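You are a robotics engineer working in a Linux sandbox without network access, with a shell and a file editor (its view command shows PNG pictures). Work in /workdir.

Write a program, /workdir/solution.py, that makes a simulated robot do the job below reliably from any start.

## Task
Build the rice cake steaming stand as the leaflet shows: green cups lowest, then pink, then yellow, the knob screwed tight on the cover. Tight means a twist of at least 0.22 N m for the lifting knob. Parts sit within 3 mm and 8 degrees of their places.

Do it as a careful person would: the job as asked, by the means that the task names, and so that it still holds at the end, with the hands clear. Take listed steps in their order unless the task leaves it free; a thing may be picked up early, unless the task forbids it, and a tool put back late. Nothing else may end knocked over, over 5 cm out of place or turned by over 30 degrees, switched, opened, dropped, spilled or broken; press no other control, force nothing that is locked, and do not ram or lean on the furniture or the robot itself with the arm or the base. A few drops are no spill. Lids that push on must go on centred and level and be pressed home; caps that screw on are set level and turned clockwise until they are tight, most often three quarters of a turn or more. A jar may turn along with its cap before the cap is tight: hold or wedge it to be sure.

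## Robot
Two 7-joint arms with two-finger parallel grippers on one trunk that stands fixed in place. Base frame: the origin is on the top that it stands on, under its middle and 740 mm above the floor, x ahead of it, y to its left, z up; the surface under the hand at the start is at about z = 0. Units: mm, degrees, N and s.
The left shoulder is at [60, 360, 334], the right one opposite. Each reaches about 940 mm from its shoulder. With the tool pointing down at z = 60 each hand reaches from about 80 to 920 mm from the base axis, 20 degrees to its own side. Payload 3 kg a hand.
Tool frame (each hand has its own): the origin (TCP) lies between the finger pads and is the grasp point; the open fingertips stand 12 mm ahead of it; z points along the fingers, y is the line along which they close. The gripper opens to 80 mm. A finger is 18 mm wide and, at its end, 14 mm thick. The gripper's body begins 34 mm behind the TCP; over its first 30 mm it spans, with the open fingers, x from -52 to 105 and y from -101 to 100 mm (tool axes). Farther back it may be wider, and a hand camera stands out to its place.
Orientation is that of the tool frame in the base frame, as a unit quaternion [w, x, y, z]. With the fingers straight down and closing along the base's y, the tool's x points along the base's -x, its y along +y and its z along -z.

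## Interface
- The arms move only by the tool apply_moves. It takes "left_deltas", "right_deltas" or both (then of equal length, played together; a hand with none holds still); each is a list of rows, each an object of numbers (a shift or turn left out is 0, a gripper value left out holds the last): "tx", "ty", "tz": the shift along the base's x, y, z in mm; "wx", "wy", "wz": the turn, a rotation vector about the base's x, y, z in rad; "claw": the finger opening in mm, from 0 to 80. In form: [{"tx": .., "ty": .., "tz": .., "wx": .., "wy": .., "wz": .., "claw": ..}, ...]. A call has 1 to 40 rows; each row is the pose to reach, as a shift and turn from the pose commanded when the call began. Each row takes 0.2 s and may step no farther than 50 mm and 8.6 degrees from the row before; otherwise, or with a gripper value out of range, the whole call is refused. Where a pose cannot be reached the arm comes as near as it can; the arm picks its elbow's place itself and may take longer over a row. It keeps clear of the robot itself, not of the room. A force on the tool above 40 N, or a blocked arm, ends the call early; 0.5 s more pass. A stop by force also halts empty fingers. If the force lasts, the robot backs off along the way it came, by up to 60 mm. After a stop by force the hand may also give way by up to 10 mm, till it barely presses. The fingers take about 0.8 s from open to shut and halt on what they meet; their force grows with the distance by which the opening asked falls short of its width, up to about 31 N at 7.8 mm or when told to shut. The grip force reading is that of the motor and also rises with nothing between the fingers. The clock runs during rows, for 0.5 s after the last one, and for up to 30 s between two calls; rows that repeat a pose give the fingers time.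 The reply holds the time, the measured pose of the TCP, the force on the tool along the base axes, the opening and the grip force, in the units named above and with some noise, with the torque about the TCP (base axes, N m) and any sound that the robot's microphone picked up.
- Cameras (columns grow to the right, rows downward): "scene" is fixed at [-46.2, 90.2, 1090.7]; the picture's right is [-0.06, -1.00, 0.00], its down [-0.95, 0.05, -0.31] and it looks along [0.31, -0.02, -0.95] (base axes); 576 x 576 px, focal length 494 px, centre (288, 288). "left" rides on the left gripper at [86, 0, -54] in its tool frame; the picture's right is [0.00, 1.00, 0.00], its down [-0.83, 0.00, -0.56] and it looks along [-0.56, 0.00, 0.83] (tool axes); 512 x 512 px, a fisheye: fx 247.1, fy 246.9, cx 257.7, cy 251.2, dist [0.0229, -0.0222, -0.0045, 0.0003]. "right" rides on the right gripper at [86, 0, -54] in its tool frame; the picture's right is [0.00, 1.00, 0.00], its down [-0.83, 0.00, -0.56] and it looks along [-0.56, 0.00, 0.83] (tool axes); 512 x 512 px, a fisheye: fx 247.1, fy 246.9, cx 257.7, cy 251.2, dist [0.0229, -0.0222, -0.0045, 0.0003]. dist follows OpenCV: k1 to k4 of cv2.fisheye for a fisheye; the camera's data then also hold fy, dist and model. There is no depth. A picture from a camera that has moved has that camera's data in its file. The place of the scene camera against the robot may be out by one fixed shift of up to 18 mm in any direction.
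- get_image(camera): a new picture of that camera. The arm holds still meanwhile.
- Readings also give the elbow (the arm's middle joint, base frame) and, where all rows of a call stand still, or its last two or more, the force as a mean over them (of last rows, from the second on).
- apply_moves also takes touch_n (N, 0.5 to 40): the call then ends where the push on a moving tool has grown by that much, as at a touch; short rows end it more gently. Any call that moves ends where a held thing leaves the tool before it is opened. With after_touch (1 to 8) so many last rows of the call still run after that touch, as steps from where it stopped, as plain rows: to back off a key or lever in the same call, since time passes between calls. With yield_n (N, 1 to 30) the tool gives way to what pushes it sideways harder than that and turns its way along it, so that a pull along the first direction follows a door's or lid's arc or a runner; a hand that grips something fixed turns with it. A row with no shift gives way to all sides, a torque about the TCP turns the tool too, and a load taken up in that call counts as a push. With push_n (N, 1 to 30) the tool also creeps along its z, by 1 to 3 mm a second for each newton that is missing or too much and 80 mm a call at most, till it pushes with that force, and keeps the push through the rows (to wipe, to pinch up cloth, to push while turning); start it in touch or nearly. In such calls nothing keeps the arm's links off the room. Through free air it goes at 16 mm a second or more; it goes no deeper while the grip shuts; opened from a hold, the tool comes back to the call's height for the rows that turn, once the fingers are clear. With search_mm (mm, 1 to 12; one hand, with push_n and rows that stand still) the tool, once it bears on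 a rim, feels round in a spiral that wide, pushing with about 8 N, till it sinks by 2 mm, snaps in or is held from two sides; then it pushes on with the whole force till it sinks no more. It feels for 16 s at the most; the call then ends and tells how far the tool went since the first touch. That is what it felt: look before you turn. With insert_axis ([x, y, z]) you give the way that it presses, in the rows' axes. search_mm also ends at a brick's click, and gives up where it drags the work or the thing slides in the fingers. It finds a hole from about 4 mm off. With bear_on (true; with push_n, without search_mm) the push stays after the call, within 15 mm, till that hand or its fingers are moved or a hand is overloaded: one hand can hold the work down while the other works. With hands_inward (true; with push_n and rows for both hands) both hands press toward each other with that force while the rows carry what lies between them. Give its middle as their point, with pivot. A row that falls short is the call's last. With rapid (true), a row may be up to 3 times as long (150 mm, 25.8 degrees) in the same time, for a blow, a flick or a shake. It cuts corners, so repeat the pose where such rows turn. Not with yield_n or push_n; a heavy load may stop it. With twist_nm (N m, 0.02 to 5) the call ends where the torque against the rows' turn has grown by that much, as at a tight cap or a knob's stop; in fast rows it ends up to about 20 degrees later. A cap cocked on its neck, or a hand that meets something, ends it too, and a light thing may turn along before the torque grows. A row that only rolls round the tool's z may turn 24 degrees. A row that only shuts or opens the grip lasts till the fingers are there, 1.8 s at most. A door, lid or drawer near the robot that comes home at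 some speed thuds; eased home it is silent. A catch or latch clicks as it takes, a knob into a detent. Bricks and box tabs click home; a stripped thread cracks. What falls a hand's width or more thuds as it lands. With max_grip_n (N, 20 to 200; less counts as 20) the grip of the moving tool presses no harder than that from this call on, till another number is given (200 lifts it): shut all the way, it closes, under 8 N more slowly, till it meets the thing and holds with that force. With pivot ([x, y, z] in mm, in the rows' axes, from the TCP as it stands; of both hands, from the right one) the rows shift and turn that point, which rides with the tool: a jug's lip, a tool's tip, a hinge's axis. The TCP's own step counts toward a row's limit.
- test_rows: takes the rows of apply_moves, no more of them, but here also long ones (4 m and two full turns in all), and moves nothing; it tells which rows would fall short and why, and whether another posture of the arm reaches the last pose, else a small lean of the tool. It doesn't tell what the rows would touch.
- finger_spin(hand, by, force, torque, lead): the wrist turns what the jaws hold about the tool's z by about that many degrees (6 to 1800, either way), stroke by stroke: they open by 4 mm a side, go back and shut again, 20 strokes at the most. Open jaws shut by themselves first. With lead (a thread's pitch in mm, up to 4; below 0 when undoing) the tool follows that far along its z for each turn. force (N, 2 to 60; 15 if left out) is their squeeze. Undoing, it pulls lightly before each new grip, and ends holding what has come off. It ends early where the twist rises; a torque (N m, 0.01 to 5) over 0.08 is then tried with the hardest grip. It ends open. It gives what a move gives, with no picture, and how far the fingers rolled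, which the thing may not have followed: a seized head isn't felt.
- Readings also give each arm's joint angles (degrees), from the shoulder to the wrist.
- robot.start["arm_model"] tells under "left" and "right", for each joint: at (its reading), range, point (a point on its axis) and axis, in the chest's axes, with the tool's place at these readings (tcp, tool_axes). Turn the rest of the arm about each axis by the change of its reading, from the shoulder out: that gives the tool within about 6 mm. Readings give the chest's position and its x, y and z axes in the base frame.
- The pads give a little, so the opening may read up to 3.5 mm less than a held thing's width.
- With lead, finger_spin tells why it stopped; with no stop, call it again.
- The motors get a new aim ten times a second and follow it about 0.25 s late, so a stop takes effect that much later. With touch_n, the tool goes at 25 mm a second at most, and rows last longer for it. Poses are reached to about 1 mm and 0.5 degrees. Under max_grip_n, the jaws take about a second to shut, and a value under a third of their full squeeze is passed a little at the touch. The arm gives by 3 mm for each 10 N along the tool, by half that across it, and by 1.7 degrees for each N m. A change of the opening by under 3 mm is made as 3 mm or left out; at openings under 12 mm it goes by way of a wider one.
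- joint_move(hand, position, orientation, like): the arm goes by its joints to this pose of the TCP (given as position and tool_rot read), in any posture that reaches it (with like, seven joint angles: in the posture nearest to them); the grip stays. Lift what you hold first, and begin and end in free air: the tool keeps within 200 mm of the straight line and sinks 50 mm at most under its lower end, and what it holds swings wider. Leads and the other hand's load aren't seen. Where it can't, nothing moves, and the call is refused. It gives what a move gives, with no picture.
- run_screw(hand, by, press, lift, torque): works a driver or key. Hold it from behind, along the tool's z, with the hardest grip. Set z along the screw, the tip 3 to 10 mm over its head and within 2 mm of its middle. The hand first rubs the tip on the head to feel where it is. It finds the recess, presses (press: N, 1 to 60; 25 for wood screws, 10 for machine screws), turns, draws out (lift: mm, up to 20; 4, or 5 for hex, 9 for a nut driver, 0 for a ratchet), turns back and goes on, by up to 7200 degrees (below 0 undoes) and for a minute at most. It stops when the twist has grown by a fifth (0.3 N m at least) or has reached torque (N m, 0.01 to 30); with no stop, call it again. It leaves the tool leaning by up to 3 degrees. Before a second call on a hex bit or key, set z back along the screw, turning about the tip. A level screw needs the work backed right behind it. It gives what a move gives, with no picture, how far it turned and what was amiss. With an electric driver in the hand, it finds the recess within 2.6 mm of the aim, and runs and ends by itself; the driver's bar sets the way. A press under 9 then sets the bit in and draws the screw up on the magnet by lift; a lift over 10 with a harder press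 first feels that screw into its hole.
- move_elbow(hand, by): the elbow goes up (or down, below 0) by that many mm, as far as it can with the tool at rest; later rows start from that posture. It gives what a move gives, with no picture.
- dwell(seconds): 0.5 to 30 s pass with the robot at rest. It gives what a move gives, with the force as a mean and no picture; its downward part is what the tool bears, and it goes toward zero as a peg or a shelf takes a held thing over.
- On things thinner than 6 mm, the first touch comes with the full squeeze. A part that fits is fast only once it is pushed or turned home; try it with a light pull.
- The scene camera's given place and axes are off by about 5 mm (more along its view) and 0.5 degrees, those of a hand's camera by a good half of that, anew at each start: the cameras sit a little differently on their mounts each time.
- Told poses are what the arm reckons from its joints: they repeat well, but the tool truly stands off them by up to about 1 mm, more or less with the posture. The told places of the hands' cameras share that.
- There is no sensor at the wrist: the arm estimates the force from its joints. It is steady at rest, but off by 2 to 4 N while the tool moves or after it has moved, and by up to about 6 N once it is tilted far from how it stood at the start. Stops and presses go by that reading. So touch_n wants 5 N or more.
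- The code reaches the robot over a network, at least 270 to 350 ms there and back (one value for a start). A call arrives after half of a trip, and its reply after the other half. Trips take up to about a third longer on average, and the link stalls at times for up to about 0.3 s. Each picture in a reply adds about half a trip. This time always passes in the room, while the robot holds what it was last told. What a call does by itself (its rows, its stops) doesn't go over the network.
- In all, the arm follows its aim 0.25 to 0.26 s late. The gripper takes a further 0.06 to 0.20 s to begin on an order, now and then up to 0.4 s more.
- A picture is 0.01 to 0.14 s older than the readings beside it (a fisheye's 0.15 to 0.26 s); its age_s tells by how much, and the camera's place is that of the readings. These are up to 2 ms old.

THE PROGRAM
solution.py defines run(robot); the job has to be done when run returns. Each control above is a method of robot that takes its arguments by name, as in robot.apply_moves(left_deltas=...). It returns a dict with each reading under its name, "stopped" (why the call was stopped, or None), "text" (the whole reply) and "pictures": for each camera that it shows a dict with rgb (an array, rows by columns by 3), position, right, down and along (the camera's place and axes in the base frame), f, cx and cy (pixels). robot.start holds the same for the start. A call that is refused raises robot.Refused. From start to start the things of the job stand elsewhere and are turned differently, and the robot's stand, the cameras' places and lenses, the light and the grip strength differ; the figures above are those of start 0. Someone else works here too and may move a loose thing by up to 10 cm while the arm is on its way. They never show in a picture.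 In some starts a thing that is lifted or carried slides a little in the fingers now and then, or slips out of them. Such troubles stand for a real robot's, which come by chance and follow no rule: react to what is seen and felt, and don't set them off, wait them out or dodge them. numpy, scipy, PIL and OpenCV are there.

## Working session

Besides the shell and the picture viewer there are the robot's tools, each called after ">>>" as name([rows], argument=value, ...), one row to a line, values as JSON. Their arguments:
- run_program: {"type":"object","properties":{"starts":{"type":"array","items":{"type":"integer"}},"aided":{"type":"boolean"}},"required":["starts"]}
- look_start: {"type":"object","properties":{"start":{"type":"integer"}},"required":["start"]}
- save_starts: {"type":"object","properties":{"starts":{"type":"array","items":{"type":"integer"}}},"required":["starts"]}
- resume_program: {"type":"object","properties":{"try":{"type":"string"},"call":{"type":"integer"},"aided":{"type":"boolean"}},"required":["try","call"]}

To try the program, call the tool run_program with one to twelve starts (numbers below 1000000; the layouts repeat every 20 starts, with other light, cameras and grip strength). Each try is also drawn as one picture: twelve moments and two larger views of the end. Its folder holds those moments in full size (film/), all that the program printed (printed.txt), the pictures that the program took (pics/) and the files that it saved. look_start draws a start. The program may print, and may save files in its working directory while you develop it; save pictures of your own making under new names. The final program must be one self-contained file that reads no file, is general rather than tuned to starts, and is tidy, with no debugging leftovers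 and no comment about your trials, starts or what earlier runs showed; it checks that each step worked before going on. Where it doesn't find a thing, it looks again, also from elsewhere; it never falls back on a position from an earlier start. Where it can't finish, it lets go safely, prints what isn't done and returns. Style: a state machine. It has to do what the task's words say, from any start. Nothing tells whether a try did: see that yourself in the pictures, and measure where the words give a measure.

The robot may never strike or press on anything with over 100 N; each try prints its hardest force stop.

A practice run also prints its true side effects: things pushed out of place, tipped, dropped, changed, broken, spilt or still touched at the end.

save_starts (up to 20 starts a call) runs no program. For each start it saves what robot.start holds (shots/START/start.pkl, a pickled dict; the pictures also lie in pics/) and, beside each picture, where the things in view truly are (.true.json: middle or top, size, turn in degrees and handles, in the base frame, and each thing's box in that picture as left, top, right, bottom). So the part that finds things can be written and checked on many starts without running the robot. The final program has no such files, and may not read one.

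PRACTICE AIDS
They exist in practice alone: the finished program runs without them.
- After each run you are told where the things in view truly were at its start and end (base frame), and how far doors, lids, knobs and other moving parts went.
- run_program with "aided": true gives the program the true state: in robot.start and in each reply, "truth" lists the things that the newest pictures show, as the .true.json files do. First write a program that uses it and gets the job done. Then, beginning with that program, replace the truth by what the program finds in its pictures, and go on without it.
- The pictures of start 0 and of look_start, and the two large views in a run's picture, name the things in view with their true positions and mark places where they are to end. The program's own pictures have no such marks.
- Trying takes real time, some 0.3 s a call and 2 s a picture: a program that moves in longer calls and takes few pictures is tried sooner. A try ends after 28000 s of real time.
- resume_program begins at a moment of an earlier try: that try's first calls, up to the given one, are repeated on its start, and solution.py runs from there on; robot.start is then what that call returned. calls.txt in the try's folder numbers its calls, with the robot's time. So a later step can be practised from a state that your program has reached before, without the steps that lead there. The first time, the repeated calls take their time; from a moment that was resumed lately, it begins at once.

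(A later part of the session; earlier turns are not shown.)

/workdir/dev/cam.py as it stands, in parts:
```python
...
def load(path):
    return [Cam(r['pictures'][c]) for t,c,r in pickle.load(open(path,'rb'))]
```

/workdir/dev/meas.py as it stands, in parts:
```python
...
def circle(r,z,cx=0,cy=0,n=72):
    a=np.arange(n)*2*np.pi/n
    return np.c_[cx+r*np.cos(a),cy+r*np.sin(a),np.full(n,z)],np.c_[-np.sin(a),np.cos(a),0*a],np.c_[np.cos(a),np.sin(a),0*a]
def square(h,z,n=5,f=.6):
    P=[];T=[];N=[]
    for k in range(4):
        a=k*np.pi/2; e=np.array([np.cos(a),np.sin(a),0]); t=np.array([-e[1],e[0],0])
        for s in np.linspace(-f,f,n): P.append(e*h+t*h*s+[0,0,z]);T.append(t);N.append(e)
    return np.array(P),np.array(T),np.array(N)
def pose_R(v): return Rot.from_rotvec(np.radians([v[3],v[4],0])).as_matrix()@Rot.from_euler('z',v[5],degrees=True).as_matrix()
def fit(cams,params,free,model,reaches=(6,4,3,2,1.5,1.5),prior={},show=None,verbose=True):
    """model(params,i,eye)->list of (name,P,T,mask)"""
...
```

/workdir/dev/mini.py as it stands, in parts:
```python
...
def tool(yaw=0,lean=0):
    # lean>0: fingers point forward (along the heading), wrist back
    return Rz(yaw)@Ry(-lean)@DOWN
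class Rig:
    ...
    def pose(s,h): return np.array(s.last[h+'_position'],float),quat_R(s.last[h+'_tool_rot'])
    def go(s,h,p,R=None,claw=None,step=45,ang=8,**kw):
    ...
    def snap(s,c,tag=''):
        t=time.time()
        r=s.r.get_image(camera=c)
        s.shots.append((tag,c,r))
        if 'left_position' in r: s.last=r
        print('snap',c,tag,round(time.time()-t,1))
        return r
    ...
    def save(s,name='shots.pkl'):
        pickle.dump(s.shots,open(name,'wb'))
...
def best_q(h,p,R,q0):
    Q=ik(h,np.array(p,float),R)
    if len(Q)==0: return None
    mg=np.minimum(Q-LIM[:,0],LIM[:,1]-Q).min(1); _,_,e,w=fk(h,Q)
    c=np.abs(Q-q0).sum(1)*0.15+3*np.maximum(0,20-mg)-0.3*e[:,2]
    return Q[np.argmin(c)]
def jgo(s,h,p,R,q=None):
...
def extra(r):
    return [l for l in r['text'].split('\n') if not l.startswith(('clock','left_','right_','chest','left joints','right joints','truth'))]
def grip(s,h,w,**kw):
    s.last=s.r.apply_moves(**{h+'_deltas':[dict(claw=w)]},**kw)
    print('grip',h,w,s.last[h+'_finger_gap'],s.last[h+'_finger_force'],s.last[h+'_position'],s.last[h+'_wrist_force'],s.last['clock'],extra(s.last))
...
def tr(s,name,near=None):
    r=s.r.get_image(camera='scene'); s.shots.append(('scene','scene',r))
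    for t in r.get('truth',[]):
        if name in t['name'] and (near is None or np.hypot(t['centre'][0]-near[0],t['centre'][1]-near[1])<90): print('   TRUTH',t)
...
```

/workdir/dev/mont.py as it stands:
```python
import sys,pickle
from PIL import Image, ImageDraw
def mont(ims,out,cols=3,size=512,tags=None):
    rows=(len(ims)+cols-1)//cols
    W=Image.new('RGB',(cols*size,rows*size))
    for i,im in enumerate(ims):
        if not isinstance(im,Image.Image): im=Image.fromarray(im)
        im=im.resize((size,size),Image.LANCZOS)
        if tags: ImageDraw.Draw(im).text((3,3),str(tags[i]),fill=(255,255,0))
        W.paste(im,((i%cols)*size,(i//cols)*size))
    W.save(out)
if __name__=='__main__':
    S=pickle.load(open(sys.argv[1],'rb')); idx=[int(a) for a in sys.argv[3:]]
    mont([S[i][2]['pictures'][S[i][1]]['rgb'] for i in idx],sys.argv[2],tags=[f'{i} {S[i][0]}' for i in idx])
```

View /tmp/a.png

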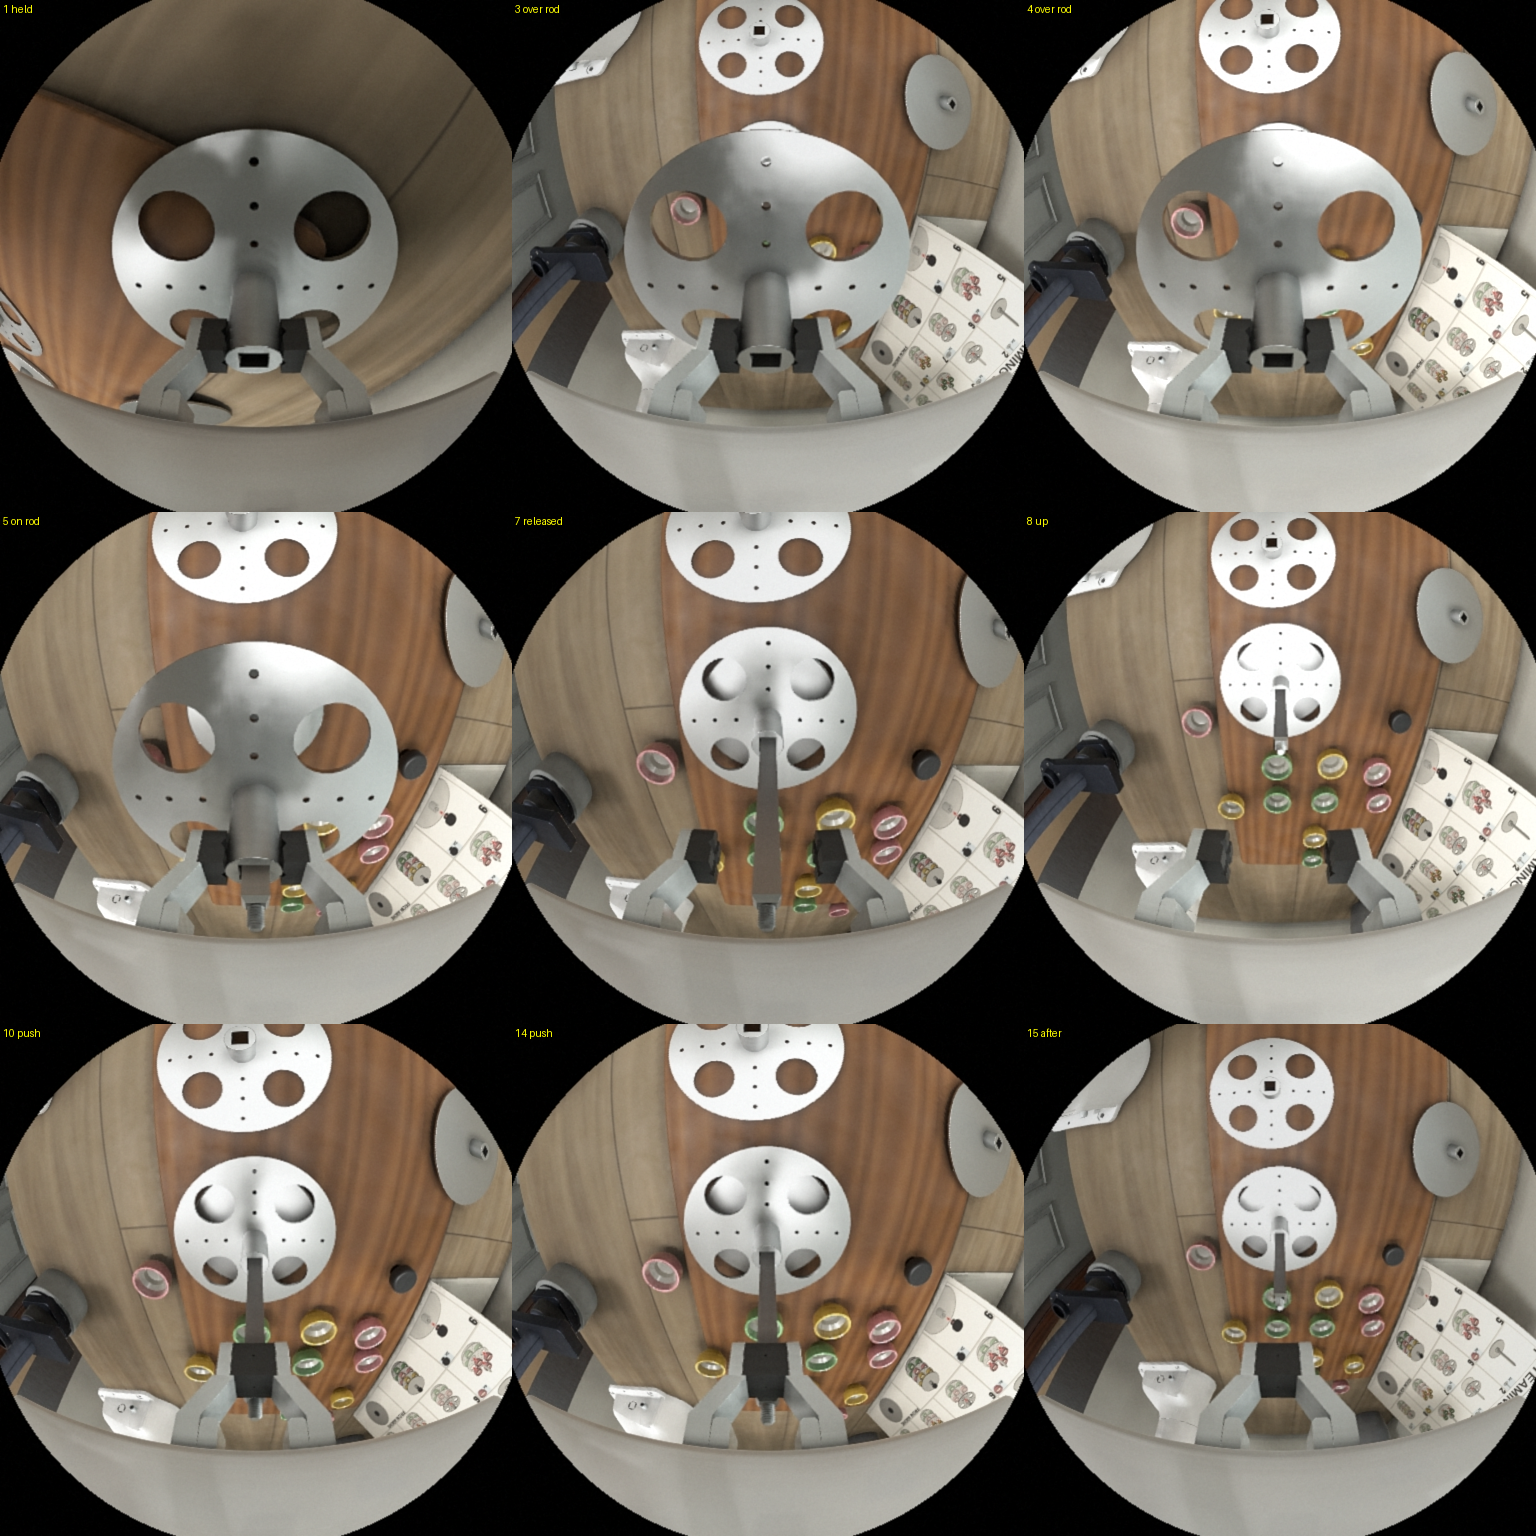

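```bash
cd /workdir/dev && cat > m4.py <<'EOF'
from meas import *
np.set_printoptions(suppress=True)
C=load('/workdir/runs/004_start0/shots.pkl')
p1=pickle.load(open('/tmp/p1.pkl','rb'))
params=dict(mount=p1['mount'],c=[549,220,11,0,9,-30.],R=74.,th=3.,hub=11.,H=22.,bore=5.45)
def model(p,i,eye):
    out=[]
    v=p['c']; R=pose_R(v); e=(eye-v[:3])@R
    def add(nm,g,side=0,occl=True):
        P,T,N=g; vis=np.ones(len(P),bool)
        if side: vis&=side*((e-P)*N).sum(1)>0
        out.append((nm,P@R.T+v[:3],T@R.T,vis))
    add('rim',circle(p['R'],p['th']))
    add('bore',square(p['bore'],p['H']),0,False)
    return out
cams={i:C[i] for i in (11,12)}
p=fit(cams,params,dict(c=None),model,reaches=(10,8,5,3,2))
p=fit(cams,p,dict(c=None,R=None,H=None,bore=None),model,reaches=(3,2,1.5),show='/tmp/a.png')
EOF
python3 m4.py; cd /workdir; cat dev/ik.py dev/mini.py > solution.py && cat >> solution.py <<'EOF'

def put(g,L,B,yaw,zrel):
    g.jgo(L,B+[0,0,280],tool(yaw,0))
    g.go(L,B+[0,0,246],tool(yaw,0),step=20)
    g.go(L,B+[0,0,zrel],tool(yaw,0),step=5,touch_n=6)
    g.grip(L,40)
    g.go(L,B+[0,0,280]); g.snap(L,'up')
def run(robot):
    np.set_printoptions(suppress=True,linewidth=200)
    g=Rig(robot); L='left'; Rr='right'
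    B=np.array([303.7,100.8,0])
    g.grip(L,50)
    g.jgo(L,[512.5,480.5,120],tool(-58.2,0))
    g.go(L,[512.5,480.5,55],tool(-58.2,0),step=25); g.grip(L,0)
    g.go(L,[512.5,480.5,280])
    put(g,L,B,-90,210)
    g.jgo(L,[450,300,280],tool(-90,0))
    g.tr('tier',B)
    # cup, right arm
    BR=np.array([305.5,101.3,0])
    for cup,seat,off in (([300.5,-20.6],-135,0),([300.6,-90.6],-45,2.0)):
        g.grip(Rr,58)
        cup=np.array(cup+[0.]); R0=tool(90 if seat==-45 else -20,25)
        if seat==-45: R0=tool(20,25)
        g.jgo(Rr,cup+[0,0,110],R0); g.snap(Rr,'above cup')
        g.go(Rr,cup+[0,0,40],R0,step=25); g.snap(Rr,'at cup'); g.grip(Rr,0,max_grip_n=20)
        g.go(Rr,cup+[0,0,130]); g.snap(Rr,'held')
        S=BR+48*np.array([np.cos(np.radians(seat)),np.sin(np.radians(seat)),0])+[off,0,0]; R1=tool(seat+180,25)
        out=(S-BR)/48
        g.jgo(Rr,S+40*out+[0,0,130],R1); g.snap(Rr,'before seat')
        g.go(Rr,S+[0,0,72],R1,step=25); g.snap(Rr,'over seat')
        g.go(Rr,S+[0,0,48],R1,step=3,touch_n=6); g.snap(Rr,'in seat')
        g.grip(Rr,58); g.go(Rr,S+40*out+[0,0,130],R1); g.snap(Rr,'after')
        g.jgo(Rr,[350,-150,200],tool(45,10))
        g.tr('cup',S)
    g.jgo(Rr,[450,-300,300],tool(0,0))
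    for p,yaw in (([293.4,268.8],-90),([235.4,471.7],-151.6)):
        g.grip(L,50)
        g.jgo(L,p+[120],tool(yaw,0))
        g.go(L,p+[55],tool(yaw,0),step=25); g.grip(L,0)
        g.go(L,p+[130])
        g.jgo(L,[420,330,150],tool(-90,0))
        g.jgo(L,[400,250,280],tool(-90,0))
        put(g,L,B,-90,169)
        g.jgo(L,[420,330,200],tool(-90,0))
    g.tr('tier',B)
    g.save()
EOF
```

```text
  bore: n 40 med -0.05 mad 0.17
  rim: n 144 med -0.02 mad 0.14
c [548.34 219.92   9.8    0.2    9.15 -25.91]
  bore: n 40 med -0.01 mad 0.07
  rim: n 144 med -0.01 mad 0.13
c [548.32 219.95   9.88   0.21   9.15 -29.15]
R 73.66
H 21.95
bore 5.45
```

>>> run_program(starts=[0], aided=true)

```text
start 0: the program crashed; ended at 65 s after 45 calls; force stops 0; side effects: ss green1 is still touched; picture: runs/006_start0/film.png
truly, at the start (base frame, mm): steaming tier middle [237.0, 472.0, 36.0], turned 118.0 degrees; green cake cup middle [378.0, -92.0, 29.0], turned -105.0 degrees; green cake cup middle [300.0, -92.0, 29.0], turned -91.0 degrees; green cake cup middle [373.0, -264.0, 29.0], turned -146.0 degrees; green cake cup middle [300.0, -22.0, 29.0], turned -12.0 degrees; steaming tier middle [514.0, 481.0, 36.0], turned 32.0 degrees; pink cake cup middle [455.0, -35.0, 29.0], turned -90.0 degrees; pink cake cup middle [187.0, 44.0, 15.0], turned -175.0 degrees; pink cake cup middle [474.0, -97.0, 29.0], turned 84.0 degrees; pink cake cup middle [459.0, -344.0, 15.0], turned 64.0 degrees; steaming tier middle [295.0, 268.0, 36.0], turned -90.0 degrees; yellow cake cup middle [222.0, -109.0, 29.0], turned 70.0 degrees; yellow cake cup middle [465.0, -223.0, 29.0], turned -60.0 degrees; yellow cake cup middle [381.0, -20.0, 29.0], turned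 43.0 degrees; yellow cake cup middle [370.0, -191.0, 29.0], turned -90.0 degrees; drip cover middle [552.0, 220.0, 23.0], turned -30.0 degrees
truly, at the end (base frame, mm): steaming tier middle [237.0, 472.0, 36.0], turned 118.0 degrees; green cake cup middle [378.0, -92.0, 29.0], turned -105.0 degrees; green cake cup middle [309.0, -53.0, 105.0], turned -64.0 degrees; green cake cup middle [373.0, -264.0, 29.0], turned -146.0 degrees; green cake cup middle [272.0, 67.0, 42.0], turned 53.0 degrees; steaming tier middle [305.0, 101.0, 58.0], turned 0.0 degrees; pink cake cup middle [455.0, -35.0, 29.0], turned -90.0 degrees; pink cake cup middle [187.0, 44.0, 15.0], turned -175.0 degrees; pink cake cup middle [474.0, -97.0, 29.0], turned 84.0 degrees; steaming tier middle [295.0, 268.0, 36.0], turned -90.0 degrees; yellow cake cup middle [222.0, -109.0, 29.0], turned 70.0 degrees; yellow cake cup middle [465.0, -223.0, 29.0], turned -60.0 degrees; yellow cake cup middle [381.0, -20.0, 29.0], turned 43.0 degrees; yellow cake cup middle [370.0, -191.0, 29.0], turned -90.0 degrees; drip cover middle [552.0, 220.0, 23.0], turned -30.0 degrees; lifting knob middle [475.0, 52.0, 28.0], turned -32.0 degrees
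go right [ 350 -150  200] err [-0.1 -0.4  0. ] 0.14 None [-98.1  36.2 123.2 165.4 -49.4  36.3  24. ] [-96.5, 37.6, 121.3, 165.1, -51.4, 37.6, 25.2] F [-0.4, 0.6, -0.4] t 46.9 1.9
   TRUTH {'name': 'green cake cup', 'centre': [272.0, 67.0, 42.0], 'size': [44.0, 42.0, 30.0], 'yaw': 53.0, 'tilt': 0, 'foot_top_z': [27.0, 57.0]}
   TRUTH {'name': 'pink cake cup', 'centre': [187.0, 44.0, 15.0], 'size': [44.0, 42.0, 30.0], 'yaw': -175.0, 'tilt': 0, 'foot_top_z': [0.0, 30.0]}
grip right 58 58.0 0.1 [349.9, -150.0, 199.9] [-0.4, 0.7, -0.5] 48.5 []
jgo right [300.6 -90.6 110. ] err [ 0.4  0.2 -0.1] 0.28 None [ -58.2  -15.9  104.8  149.8 -141.2   -5.  -188. ] [-58.4, -15.9, 105.5, 149.5, -143.2, -4.8, -185.4] F [0.4, 0.2, 0.4] t 54.5 4.2
snap right above cup 1.0
go right [300.6 -90.6  40. ] err [ 0.2 -0.7 -0.3] 0.24 None [-96.7, -20.8, 147.0, 146.5, -150.9, 5.5, -175.2] [] F [0.2, -0.6, 0.4] t 56.6 1.2
snap right at cup 0.9
grip right 0 42.3 18.6 [300.6, -91.2, 40.0] [-0.1, -0.1, 0.2] 59.0 []
go right [300.6 -90.6 130. ] err [-0.3  0.5  0.2] 0.11 None [-46.6, -18.4, 92.2, 149.7, -138.9, -9.9, -190.0] [] F [0.1, 1.0, -0.6] t 60.5 4.3
snap right held 1.5
refused right [371.  39. 130.] [ -88.  -20.  134.  132.   58.   49. -132.] it found no way there; nothing moved
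snap right before seat 1.3
go right [341.4  67.4  72. ] err [ -32.4 -119.3   44.7] 87.93 None [-115.0, -8.5, 162.8, 142.6, -163.2, -4.8, -195.1] [] F [-0.5, -0.3, -0.3] t 63.9 2.5
     ['right hand out of reach, approached as far as the arm can: row 4 (row 4: joint 3, 5 at its end (1 is at the shoulder); short by 5.0 mm and 4.0 degrees)']
snap right over seat 1.1
Traceback (most recent call last):
  File "solution.py", line 160, in run
    g.go(Rr,S+[0,0,48],R1,step=3,touch_n=6); g.snap(Rr,'in seat')
    ~~~~^^^^^^^^^^^^^^^^^^^^^^^^^^^^^^^^^^^
  File "solution.py", line 125, in go2
    r=_go(s,*a,**k); e=extra(r)
  File "solution.py", line 69, in go
    s.last=s.r.apply_moves(**{h+'_deltas':rows},**kw)
           ~~~~~~~~~~~~~~~^^^^^^^^^^^^^^^^^^^^^^^^^^^
Refused: the rows must be a list of 1 to 40 entries
```

```bash
cd /workdir/runs/006_start0 && grep -v "^snap" printed.txt | cut -c1-240 | head -30; python3 - <<'EOF'
import sys,glob; sys.path.insert(0,'/workdir/dev')
from mont import *
f=sorted(glob.glob('pics/*_right.png'))[1:9]+sorted(glob.glob('film/*.png'))[-1:]
mont([Image.open(x) for x in f],'/tmp/a.png',tags=f)
EOF
```

```text
grip left 50 50.1 0.1 [547.3, 169.1, 324.8] [0.3, 0.0, -0.3] 1.1 []
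jgo left [512.5 480.5 120. ] err [-0.1  0.   0.2] 0.25 None [-19.4   9.4   4.3 143.7  -1.5  26.9 -72. ] [-15.5, 9.4, 0.6, 143.7, 0.1, 27.1, -73.3] F [0.6, 0.1, 0.6] t 4.4 2.1
go left [512.5 480.5  55. ] err [-0.1 -0.1 -0.2] 0.35 None [-18.1, 20.0, 2.6, 142.6, -3.8, 17.3, -70.2] [] F [2.7, 1.0, 1.8] t 5.9 1.0
grip left 0 21.6 31.3 [512.4, 480.5, 54.9] [2.5, 1.0, 1.6] 7.4 []
go left [512.5 480.5 280. ] err [-0.4 -0.2  0.2] 0.26 None [-18.7, -10.0, 3.8, 138.2, 0.5, 51.6, -73.4] [] F [1.5, -2.0, -1.2] t 9.5 4.1
jgo left [303.7 100.8 280. ] err [-0.5  0.2  0. ] 0.3 None [ 41.3 -30.9   5.5 157.    3.5  53.8 -46. ] [41.1, -31.1, 5.8, 157.2, 3.9, 53.6, -46.1] F [2.3, 0.5, -2.0] t 12.3 3.8
go left [303.7 100.8 246. ] err [ 0.   0.3 -0.9] 0.41 None [40.9, -27.0, 6.3, 159.7, 3.6, 47.4, -46.2] [] F [1.2, -0.9, 1.5] t 13.5 1.7
go left [303.7 100.8 210. ] err [ 0.6 -0.3  0.8] 0.23 None [40.8, -22.3, 6.5, 162.0, 4.0, 40.1, -46.1] [] F [0.9, 0.2, 1.9] t 16.0 3.9
grip left 40 40.6 0.1 [304.4, 100.5, 210.9] [1.1, 0.0, 3.1] 17.4 ['heard: thud']
go left [303.7 100.8 280. ] err [-0.5 -0.5  0.6] 0.11 None [40.9, -30.9, 5.9, 156.9, 3.9, 54.0, -46.1] [] F [0.4, 0.1, -1.2] t 18.7 0.9
jgo left [450 300 280] err [-0.2  0.6  0.6] 0.36 None [  6.8 -23.    1.9 150.8   1.   52.2 -82. ] [7.6, -23.0, 1.0, 150.8, 0.9, 52.3, -82.1] F [1.0, -2.8, 0.1] t 21.3 1.3
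   TRUTH {'name': 'steaming tier', 'centre': [304.0, 100.0, 58.0], 'size': [146.0, 146.0, 44.0], 'yaw': 0.0, 'tilt': 0, 'foot_top_z': [36.0, 80.0]}
grip right 58 58.0 0.1 [474.8, -237.0, 356.7] [0.1, -0.1, -0.2] 23.2 []
jgo right [300.5 -20.6 110. ] err [ 0.3  0.  -0.5] 0.08 None [-41.4 -21.4 105.8 155.3 -14.9  17.3 100. ] [-42.0, -21.1, 106.1, 155.2, -15.9, 17.4, 100.8] F [0.3, -0.1, 1.0] t 26.9 2.2
go right [300.5 -20.6  40. ] err [0.2 0.5 0.7] 0.18 None [-61.5, -32.2, 129.2, 152.7, -5.1, 6.7, 97.5] [] F [-0.2, -1.0, 0.8] t 29.0 1.1
grip right 0 43.1 19.2 [300.2, -20.3, 40.5] [-0.3, -1.0, 0.5] 31.4 []
go right [300.5 -20.6 130. ] err [-0.3 -0.6 -0.2] 0.16 None [-31.4, -20.7, 96.0, 155.8, -12.2, 20.4, 96.8] [] F [0.1, -0.2, -0.2] t 32.6 2.7
jgo right [243.3  39.1 130. ] err [-0.4  0.5  0.5] 0.21 None [-50.5 -15.8 107.3 153.9 -68.7  -9.1  86. ] [-48.6, -16.3, 105.9, 155.0, -63.5, -10.0, 81.5] F [-1.2, -0.2, 0.0] t 35.5 3.9
go right [271.6  67.4  72. ] err [ 0.5 -0.2 -0.5] 0.17 None [-67.3, -34.4, 124.2, 146.1, -56.9, -21.7, 82.3] [] F [-0.6, -0.8, -1.0] t 37.5 2.6
go right [271.6  67.4  48. ] err [0.5 0.2 5.3] 0.4 stopped in row 8 (right hand): the force on the tool changed by as much as was asked; the commanded pose now lies on the row's line, as far along as the tool got [-68.4, -38.6, 126.0, 145.0
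     ["stopped in row 8 (right hand): the force on the tool changed by as much as was asked; the commanded pose now lies on the row's line, as far along as the tool got"]
grip right 58 58.0 0.1 [271.5, 66.9, 53.2] [-1.1, -0.7, 0.7] 42.5 []
go right [243.3  39.1 130. ] err [-0.4  0.4  0.5] 0.1 None [-48.4, -15.6, 106.2, 155.5, -60.6, -9.2, 78.5] [] F [0.0, 1.0, -0.6] t 43.7 4.2
jgo right [ 350 -150  200] err [-0.1 -0.4  0. ] 0.14 None [-98.1  36.2 123.2 165.4 -49.4  36.3  24. ] [-96.5, 37.6, 121.3, 165.1, -51.4, 37.6, 25.2] F [-0.4, 0.6, -0.4] t 46.9 1.9
   TRUTH {'name': 'green cake cup', 'centre': [272.0, 67.0, 42.0], 'size': [44.0, 42.0, 30.0], 'yaw': 53.0, 'tilt': 0, 'foot_top_z': [27.0, 57.0]}
   TRUTH {'name': 'pink cake cup', 'centre': [187.0, 44.0, 15.0], 'size': [44.0, 42.0, 30.0], 'yaw': -175.0, 'tilt': 0, 'foot_top_z': [0.0, 30.0]}
grip right 58 58.0 0.1 [349.9, -150.0, 199.9] [-0.4, 0.7, -0.5] 48.5 []
jgo right [300.6 -90.6 110. ] err [ 0.4  0.2 -0.1] 0.28 None [ -58.2  -15.9  104.8  149.8 -141.2   -5.  -188. ] [-58.4, -15.9, 105.5, 149.5, -143.2, -4.8, -185.4] F [0.4, 0.2, 0.4] t 54.5 4.2
go right [300.6 -90.6  40. ] err [ 0.2 -0.7 -0.3] 0.24 None [-96.7, -20.8, 147.0, 146.5, -150.9, 5.5, -175.2] [] F [0.2, -0.6, 0.4] t 56.6 1.2
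grip right 0 42.3 18.6 [300.6, -91.2, 40.0] [-0.1, -0.1, 0.2] 59.0 []
```

View /tmp/a.png

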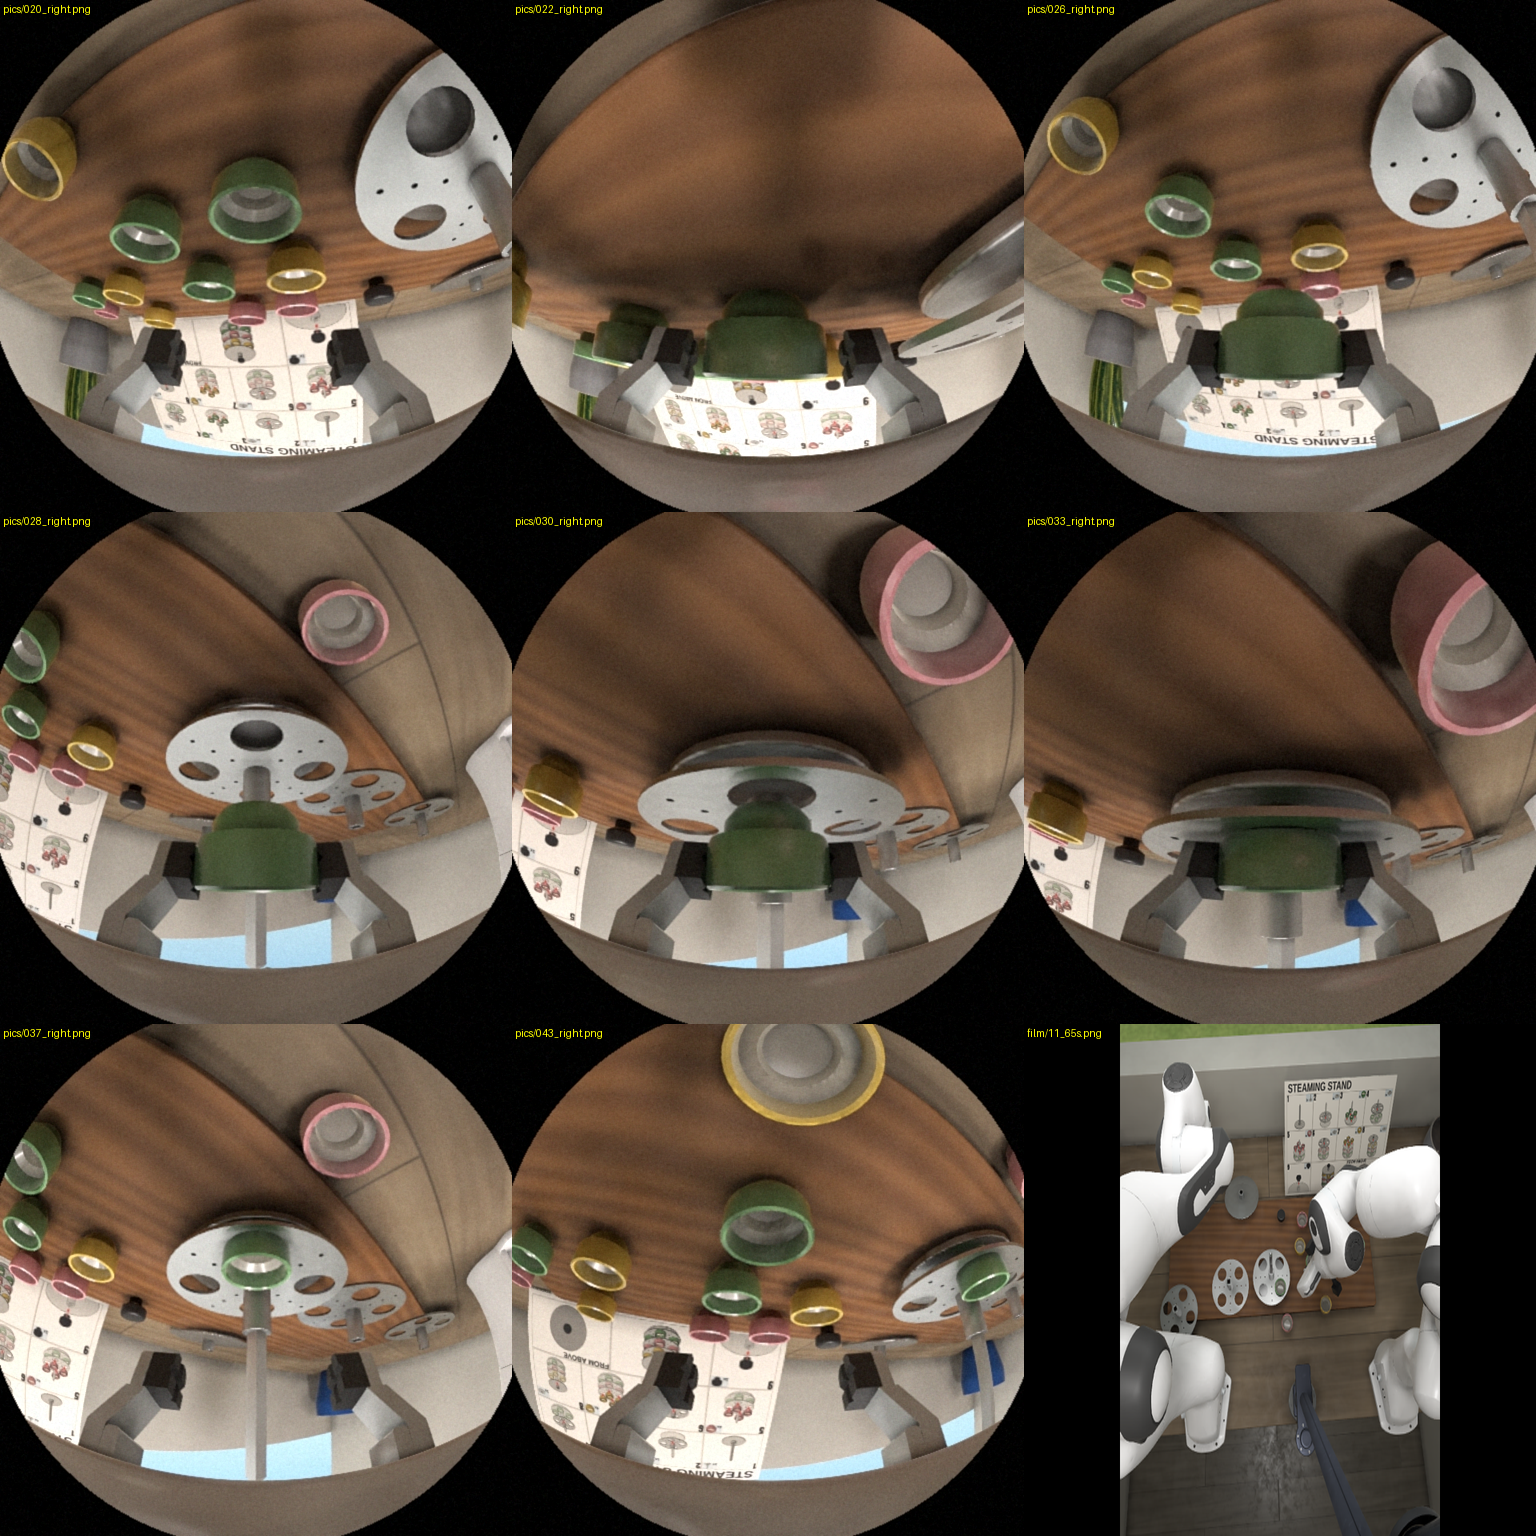

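```bash
cd /workdir; sed -i 's/c=np.abs(Q-q0).sum(1)\*0.15+3\*np.maximum(0,20-mg)-0.3\*e\[:,2\]/c=np.abs(Q-q0).sum(1)*0.15+3*np.maximum(0,20-mg)-0.3*e[:,2]+2*np.maximum(0,abs(Q[:,2])-35)/' dev/mini.py; cat dev/ik.py dev/mini.py > solution.py && cat >> solution.py <<'EOF'

def put(g,L,B,yaw,zrel,z0=246):
    g.jgo(L,B+[0,0,280],tool(yaw,0))
    g.go(L,B+[0,0,z0],tool(yaw,0),step=20)
    g.go(L,B+[0,0,zrel],tool(yaw,0),step=5,touch_n=6)
    g.grip(L,40)
    g.go(L,B+[0,0,280]); g.snap(L,'up')
def run(robot):
    np.set_printoptions(suppress=True,linewidth=200)
    g=Rig(robot); L='left'; Rr='right'
    B=np.array([303.7,100.8,0])
    for p,yaw in (([512.5,480.5],-58.2),([293.4,268.8],-90),([235.4,471.7],-151.6)):
        g.grip(L,50)
        g.jgo(L,p+[120],tool(yaw,0))
        g.go(L,p+[56],tool(yaw,0),step=25); g.grip(L,0)
        g.go(L,p+[130])
        g.jgo(L,[420,330,150],tool(-90,0))
        g.jgo(L,[400,250,280],tool(-90,0))
        put(g,L,B,-90,169)
        g.jgo(L,[420,330,200],tool(-90,0))
    Rc=Rot.from_rotvec(np.radians([.2,9.15,0])).as_matrix(); c=np.array([548.3,219.95,10.6])
    R0=Rc@tool(-29.2,0)
    g.jgo(L,c+Rc@[0,0,80],R0); g.go(L,c+Rc@[0,0,19],R0,step=25); g.grip(L,0); g.go(L,c+[0,0,280]); g.snap(L,'cover')
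    put(g,L,B,-90,184,222)
    g.jgo(L,[420,330,200],tool(-90,0))
    g.tr('',B)
    K=[473.4,52.4]
    g.grip(L,50)
    g.jgo(L,K+[110],tool(-40,0)); r=g.snap(L,'knob'); print([t for t in r['truth'] if 'knob' in t['name']])
    g.go(L,K+[36],tool(-40,0),step=25); g.snap(L,'at knob'); g.grip(L,0); g.go(L,K+[260]); g.snap(L,'knob held')
    g.jgo(L,B+[0,0,250],tool(-90,0)); g.snap(L,'knob over')
    g.go(L,B+[0,0,228],tool(-90,0),step=10); g.snap(L,'knob over')
    g.go(L,B+[0,0,208],tool(-90,0),step=1,touch_n=5); r=g.snap(L,'knob on'); print([t for t in r['truth'] if 'knob' in t['name']])
    for k in range(4):
        t=time.time()
        g.last=robot.finger_spin(hand=L,by=720,force=20,torque=0.3,lead=1.0)
        print('spin',g.last['clock'],time.time()-t,g.last['left_position'],g.last['left_wrist_force'],g.last['left_wrist_torque'],g.last['left_finger_gap'],g.last['left_joint angles'],g.last['stopped'],extra(g.last),[k for k in g.last if k not in robot.start])
        r=g.snap(L,'spun'); print([t for t in r['truth'] if 'knob' in t['name'] or 'cover' in t['name']])
    g.grip(L,60); p,R=g.pose(L); g.go(L,p+[0,0,70]); r=g.snap(L,'end'); print([t for t in r['truth'] if 'knob' in t['name'] or 'cover' in t['name']])
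    g.save()
EOF
```

```text
(no output)
```

>>> run_program(starts=[0], aided=true)

```text
start 0: the program ran to its end; ended at 332 s after 80 calls; force stops 0; side effects: none; picture: runs/007_start0/film.png
truly, at the start (base frame, mm): steaming tier middle [237.0, 472.0, 36.0], turned 118.0 degrees; green cake cup middle [378.0, -92.0, 29.0], turned -105.0 degrees; green cake cup middle [300.0, -92.0, 29.0], turned -91.0 degrees; green cake cup middle [373.0, -264.0, 29.0], turned -146.0 degrees; green cake cup middle [300.0, -22.0, 29.0], turned -12.0 degrees; steaming tier middle [514.0, 481.0, 36.0], turned 32.0 degrees; pink cake cup middle [455.0, -35.0, 29.0], turned -90.0 degrees; pink cake cup middle [187.0, 44.0, 15.0], turned -175.0 degrees; pink cake cup middle [474.0, -97.0, 29.0], turned 84.0 degrees; pink cake cup middle [459.0, -344.0, 15.0], turned 64.0 degrees; steaming tier middle [295.0, 268.0, 36.0], turned -90.0 degrees; yellow cake cup middle [222.0, -109.0, 29.0], turned 70.0 degrees; yellow cake cup middle [465.0, -223.0, 29.0], turned -60.0 degrees; yellow cake cup middle [381.0, -20.0, 29.0], turned 43.0 degrees; yellow cake cup middle [370.0, -191.0, 29.0], turned -90.0 degrees; drip cover middle [552.0, 220.0, 23.0], turned -30.0 degrees
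truly, at the end (base frame, mm): steaming tier middle [236.0, 473.0, 36.0], turned 118.0 degrees; green cake cup middle [378.0, -92.0, 29.0], turned -105.0 degrees; green cake cup middle [300.0, -92.0, 29.0], turned -91.0 degrees; green cake cup middle [373.0, -264.0, 29.0], turned -146.0 degrees; green cake cup middle [300.0, -22.0, 29.0], turned -12.0 degrees; steaming tier middle [482.0, 406.0, 36.0], turned 18.0 degrees; pink cake cup middle [455.0, -35.0, 29.0], turned -90.0 degrees; pink cake cup middle [187.0, 44.0, 15.0], turned -175.0 degrees; pink cake cup middle [474.0, -97.0, 29.0], turned 84.0 degrees; pink cake cup middle [459.0, -344.0, 15.0], turned 64.0 degrees; steaming tier middle [396.0, 38.0, 41.0], turned 82.0 degrees; yellow cake cup middle [222.0, -109.0, 29.0], turned 70.0 degrees; yellow cake cup middle [465.0, -223.0, 29.0], turned -60.0 degrees; yellow cake cup middle [379.0, -50.0, 29.0], turned 26.0 degrees; yellow cake cup middle [370.0, -191.0, 29.0], turned -90.0 degrees; drip cover middle [302.0, 102.0, 47.0], turned -46.0 degrees
7 100.8 208. ] err [0.5 0.5 9.9] 0.11 stopped in row 11 (left hand): the force on the tool changed by as much as was asked; the commanded pose now lies on the row's line, as far along as the tool got [41.5, -23.4, 5.6, 161.6, 3.6, 41.8, -46.1] [] F [3.5, 2.4, 3.1] t 115.5 6.0
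     ["stopped in row 11 (left hand): the force on the tool changed by as much as was asked; the commanded pose now lies on the row's line, as far along as the tool got"]
snap left knob on 2.0
[]
spin 159.4 92.41929006576538 [301.1, 98.5, 216.5] [2.3, -1.9, 0.6] [0.21, 0.13, 0.06] 50.4 [80.5, -27.9, -36.5, 161.1, -23.7, 44.0, -206.3] None ['fingers rolled: 720.0', 'strokes: 5'] ['left_mean force', 'right_mean force', 'fingers rolled', 'strokes']
snap left spun 1.2
[{'name': 'drip cover', 'centre': [301.0, 98.0, 47.0], 'size': [146.0, 146.0, 22.0], 'yaw': -95.0, 'tilt': 0, 'foot_top_z': [36.0, 58.0]}]
spin 212.5 100.70277285575867 [301.2, 98.6, 214.5] [0.4, -0.2, 1.5] [0.19, -0.07, -0.15] 50.4 [82.1, -27.7, -38.4, 160.7, -23.5, 44.5, -206.7] None ['fingers rolled: 720.0', 'strokes: 5'] ['left_mean force', 'right_mean force', 'fingers rolled', 'strokes']
snap left spun 1.2
[{'name': 'drip cover', 'centre': [301.0, 98.0, 47.0], 'size': [146.0, 146.0, 22.0], 'yaw': -95.0, 'tilt': 0, 'foot_top_z': [36.0, 58.0]}]
spin 265.9 95.02903008460999 [299.8, 99.0, 211.9] [1.7, -0.5, 0.8] [0.08, -0.04, 0.08] 50.7 [81.3, -27.2, -37.2, 161.1, -23.7, 44.0, -206.7] None ['fingers rolled: 720.0', 'strokes: 5'] ['left_mean force', 'right_mean force', 'fingers rolled', 'strokes']
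snap left spun 1.2
[{'name': 'drip cover', 'centre': [300.0, 99.0, 47.0], 'size': [146.0, 146.0, 22.0], 'yaw': -101.0, 'tilt': 0, 'foot_top_z': [36.0, 58.0]}]
spin 328.0 125.93208312988281 [301.3, 103.0, 213.8] [0.6, -0.9, 0.2] [0.31, 0.01, 0.06] 50.7 [76.3, -27.2, -32.7, 162.1, -21.7, 42.8, -208.4] None ['fingers rolled: 720.0', 'strokes: 5'] ['left_mean force', 'right_mean force', 'fingers rolled', 'strokes']
snap left spun 1.1
[{'name': 'drip cover', 'centre': [302.0, 102.0, 47.0], 'size': [146.0, 146.0, 22.0], 'yaw': -46.0, 'tilt': 0, 'foot_top_z': [36.0, 58.0]}]
grip left 60 59.6 0.1 [301.3, 103.0, 213.8] [0.6, -0.9, 0.2] 329.8 []
go left [301.3 103.  283.8] err [-0.7 -0.3  0.2] 0.11 None [84.8, -39.8, -37.6, 156.4, -27.4, 59.4, -202.4] [] F [2.2, -1.2, -0.5] t 331.1 0.8
snap left end 1.1
[{'name': 'drip cover', 'centre': [302.0, 102.0, 47.0], 'size': [146.0, 146.0, 22.0], 'yaw': -46.0, 'tilt': 0, 'foot_top_z': [36.0, 58.0]}]
```

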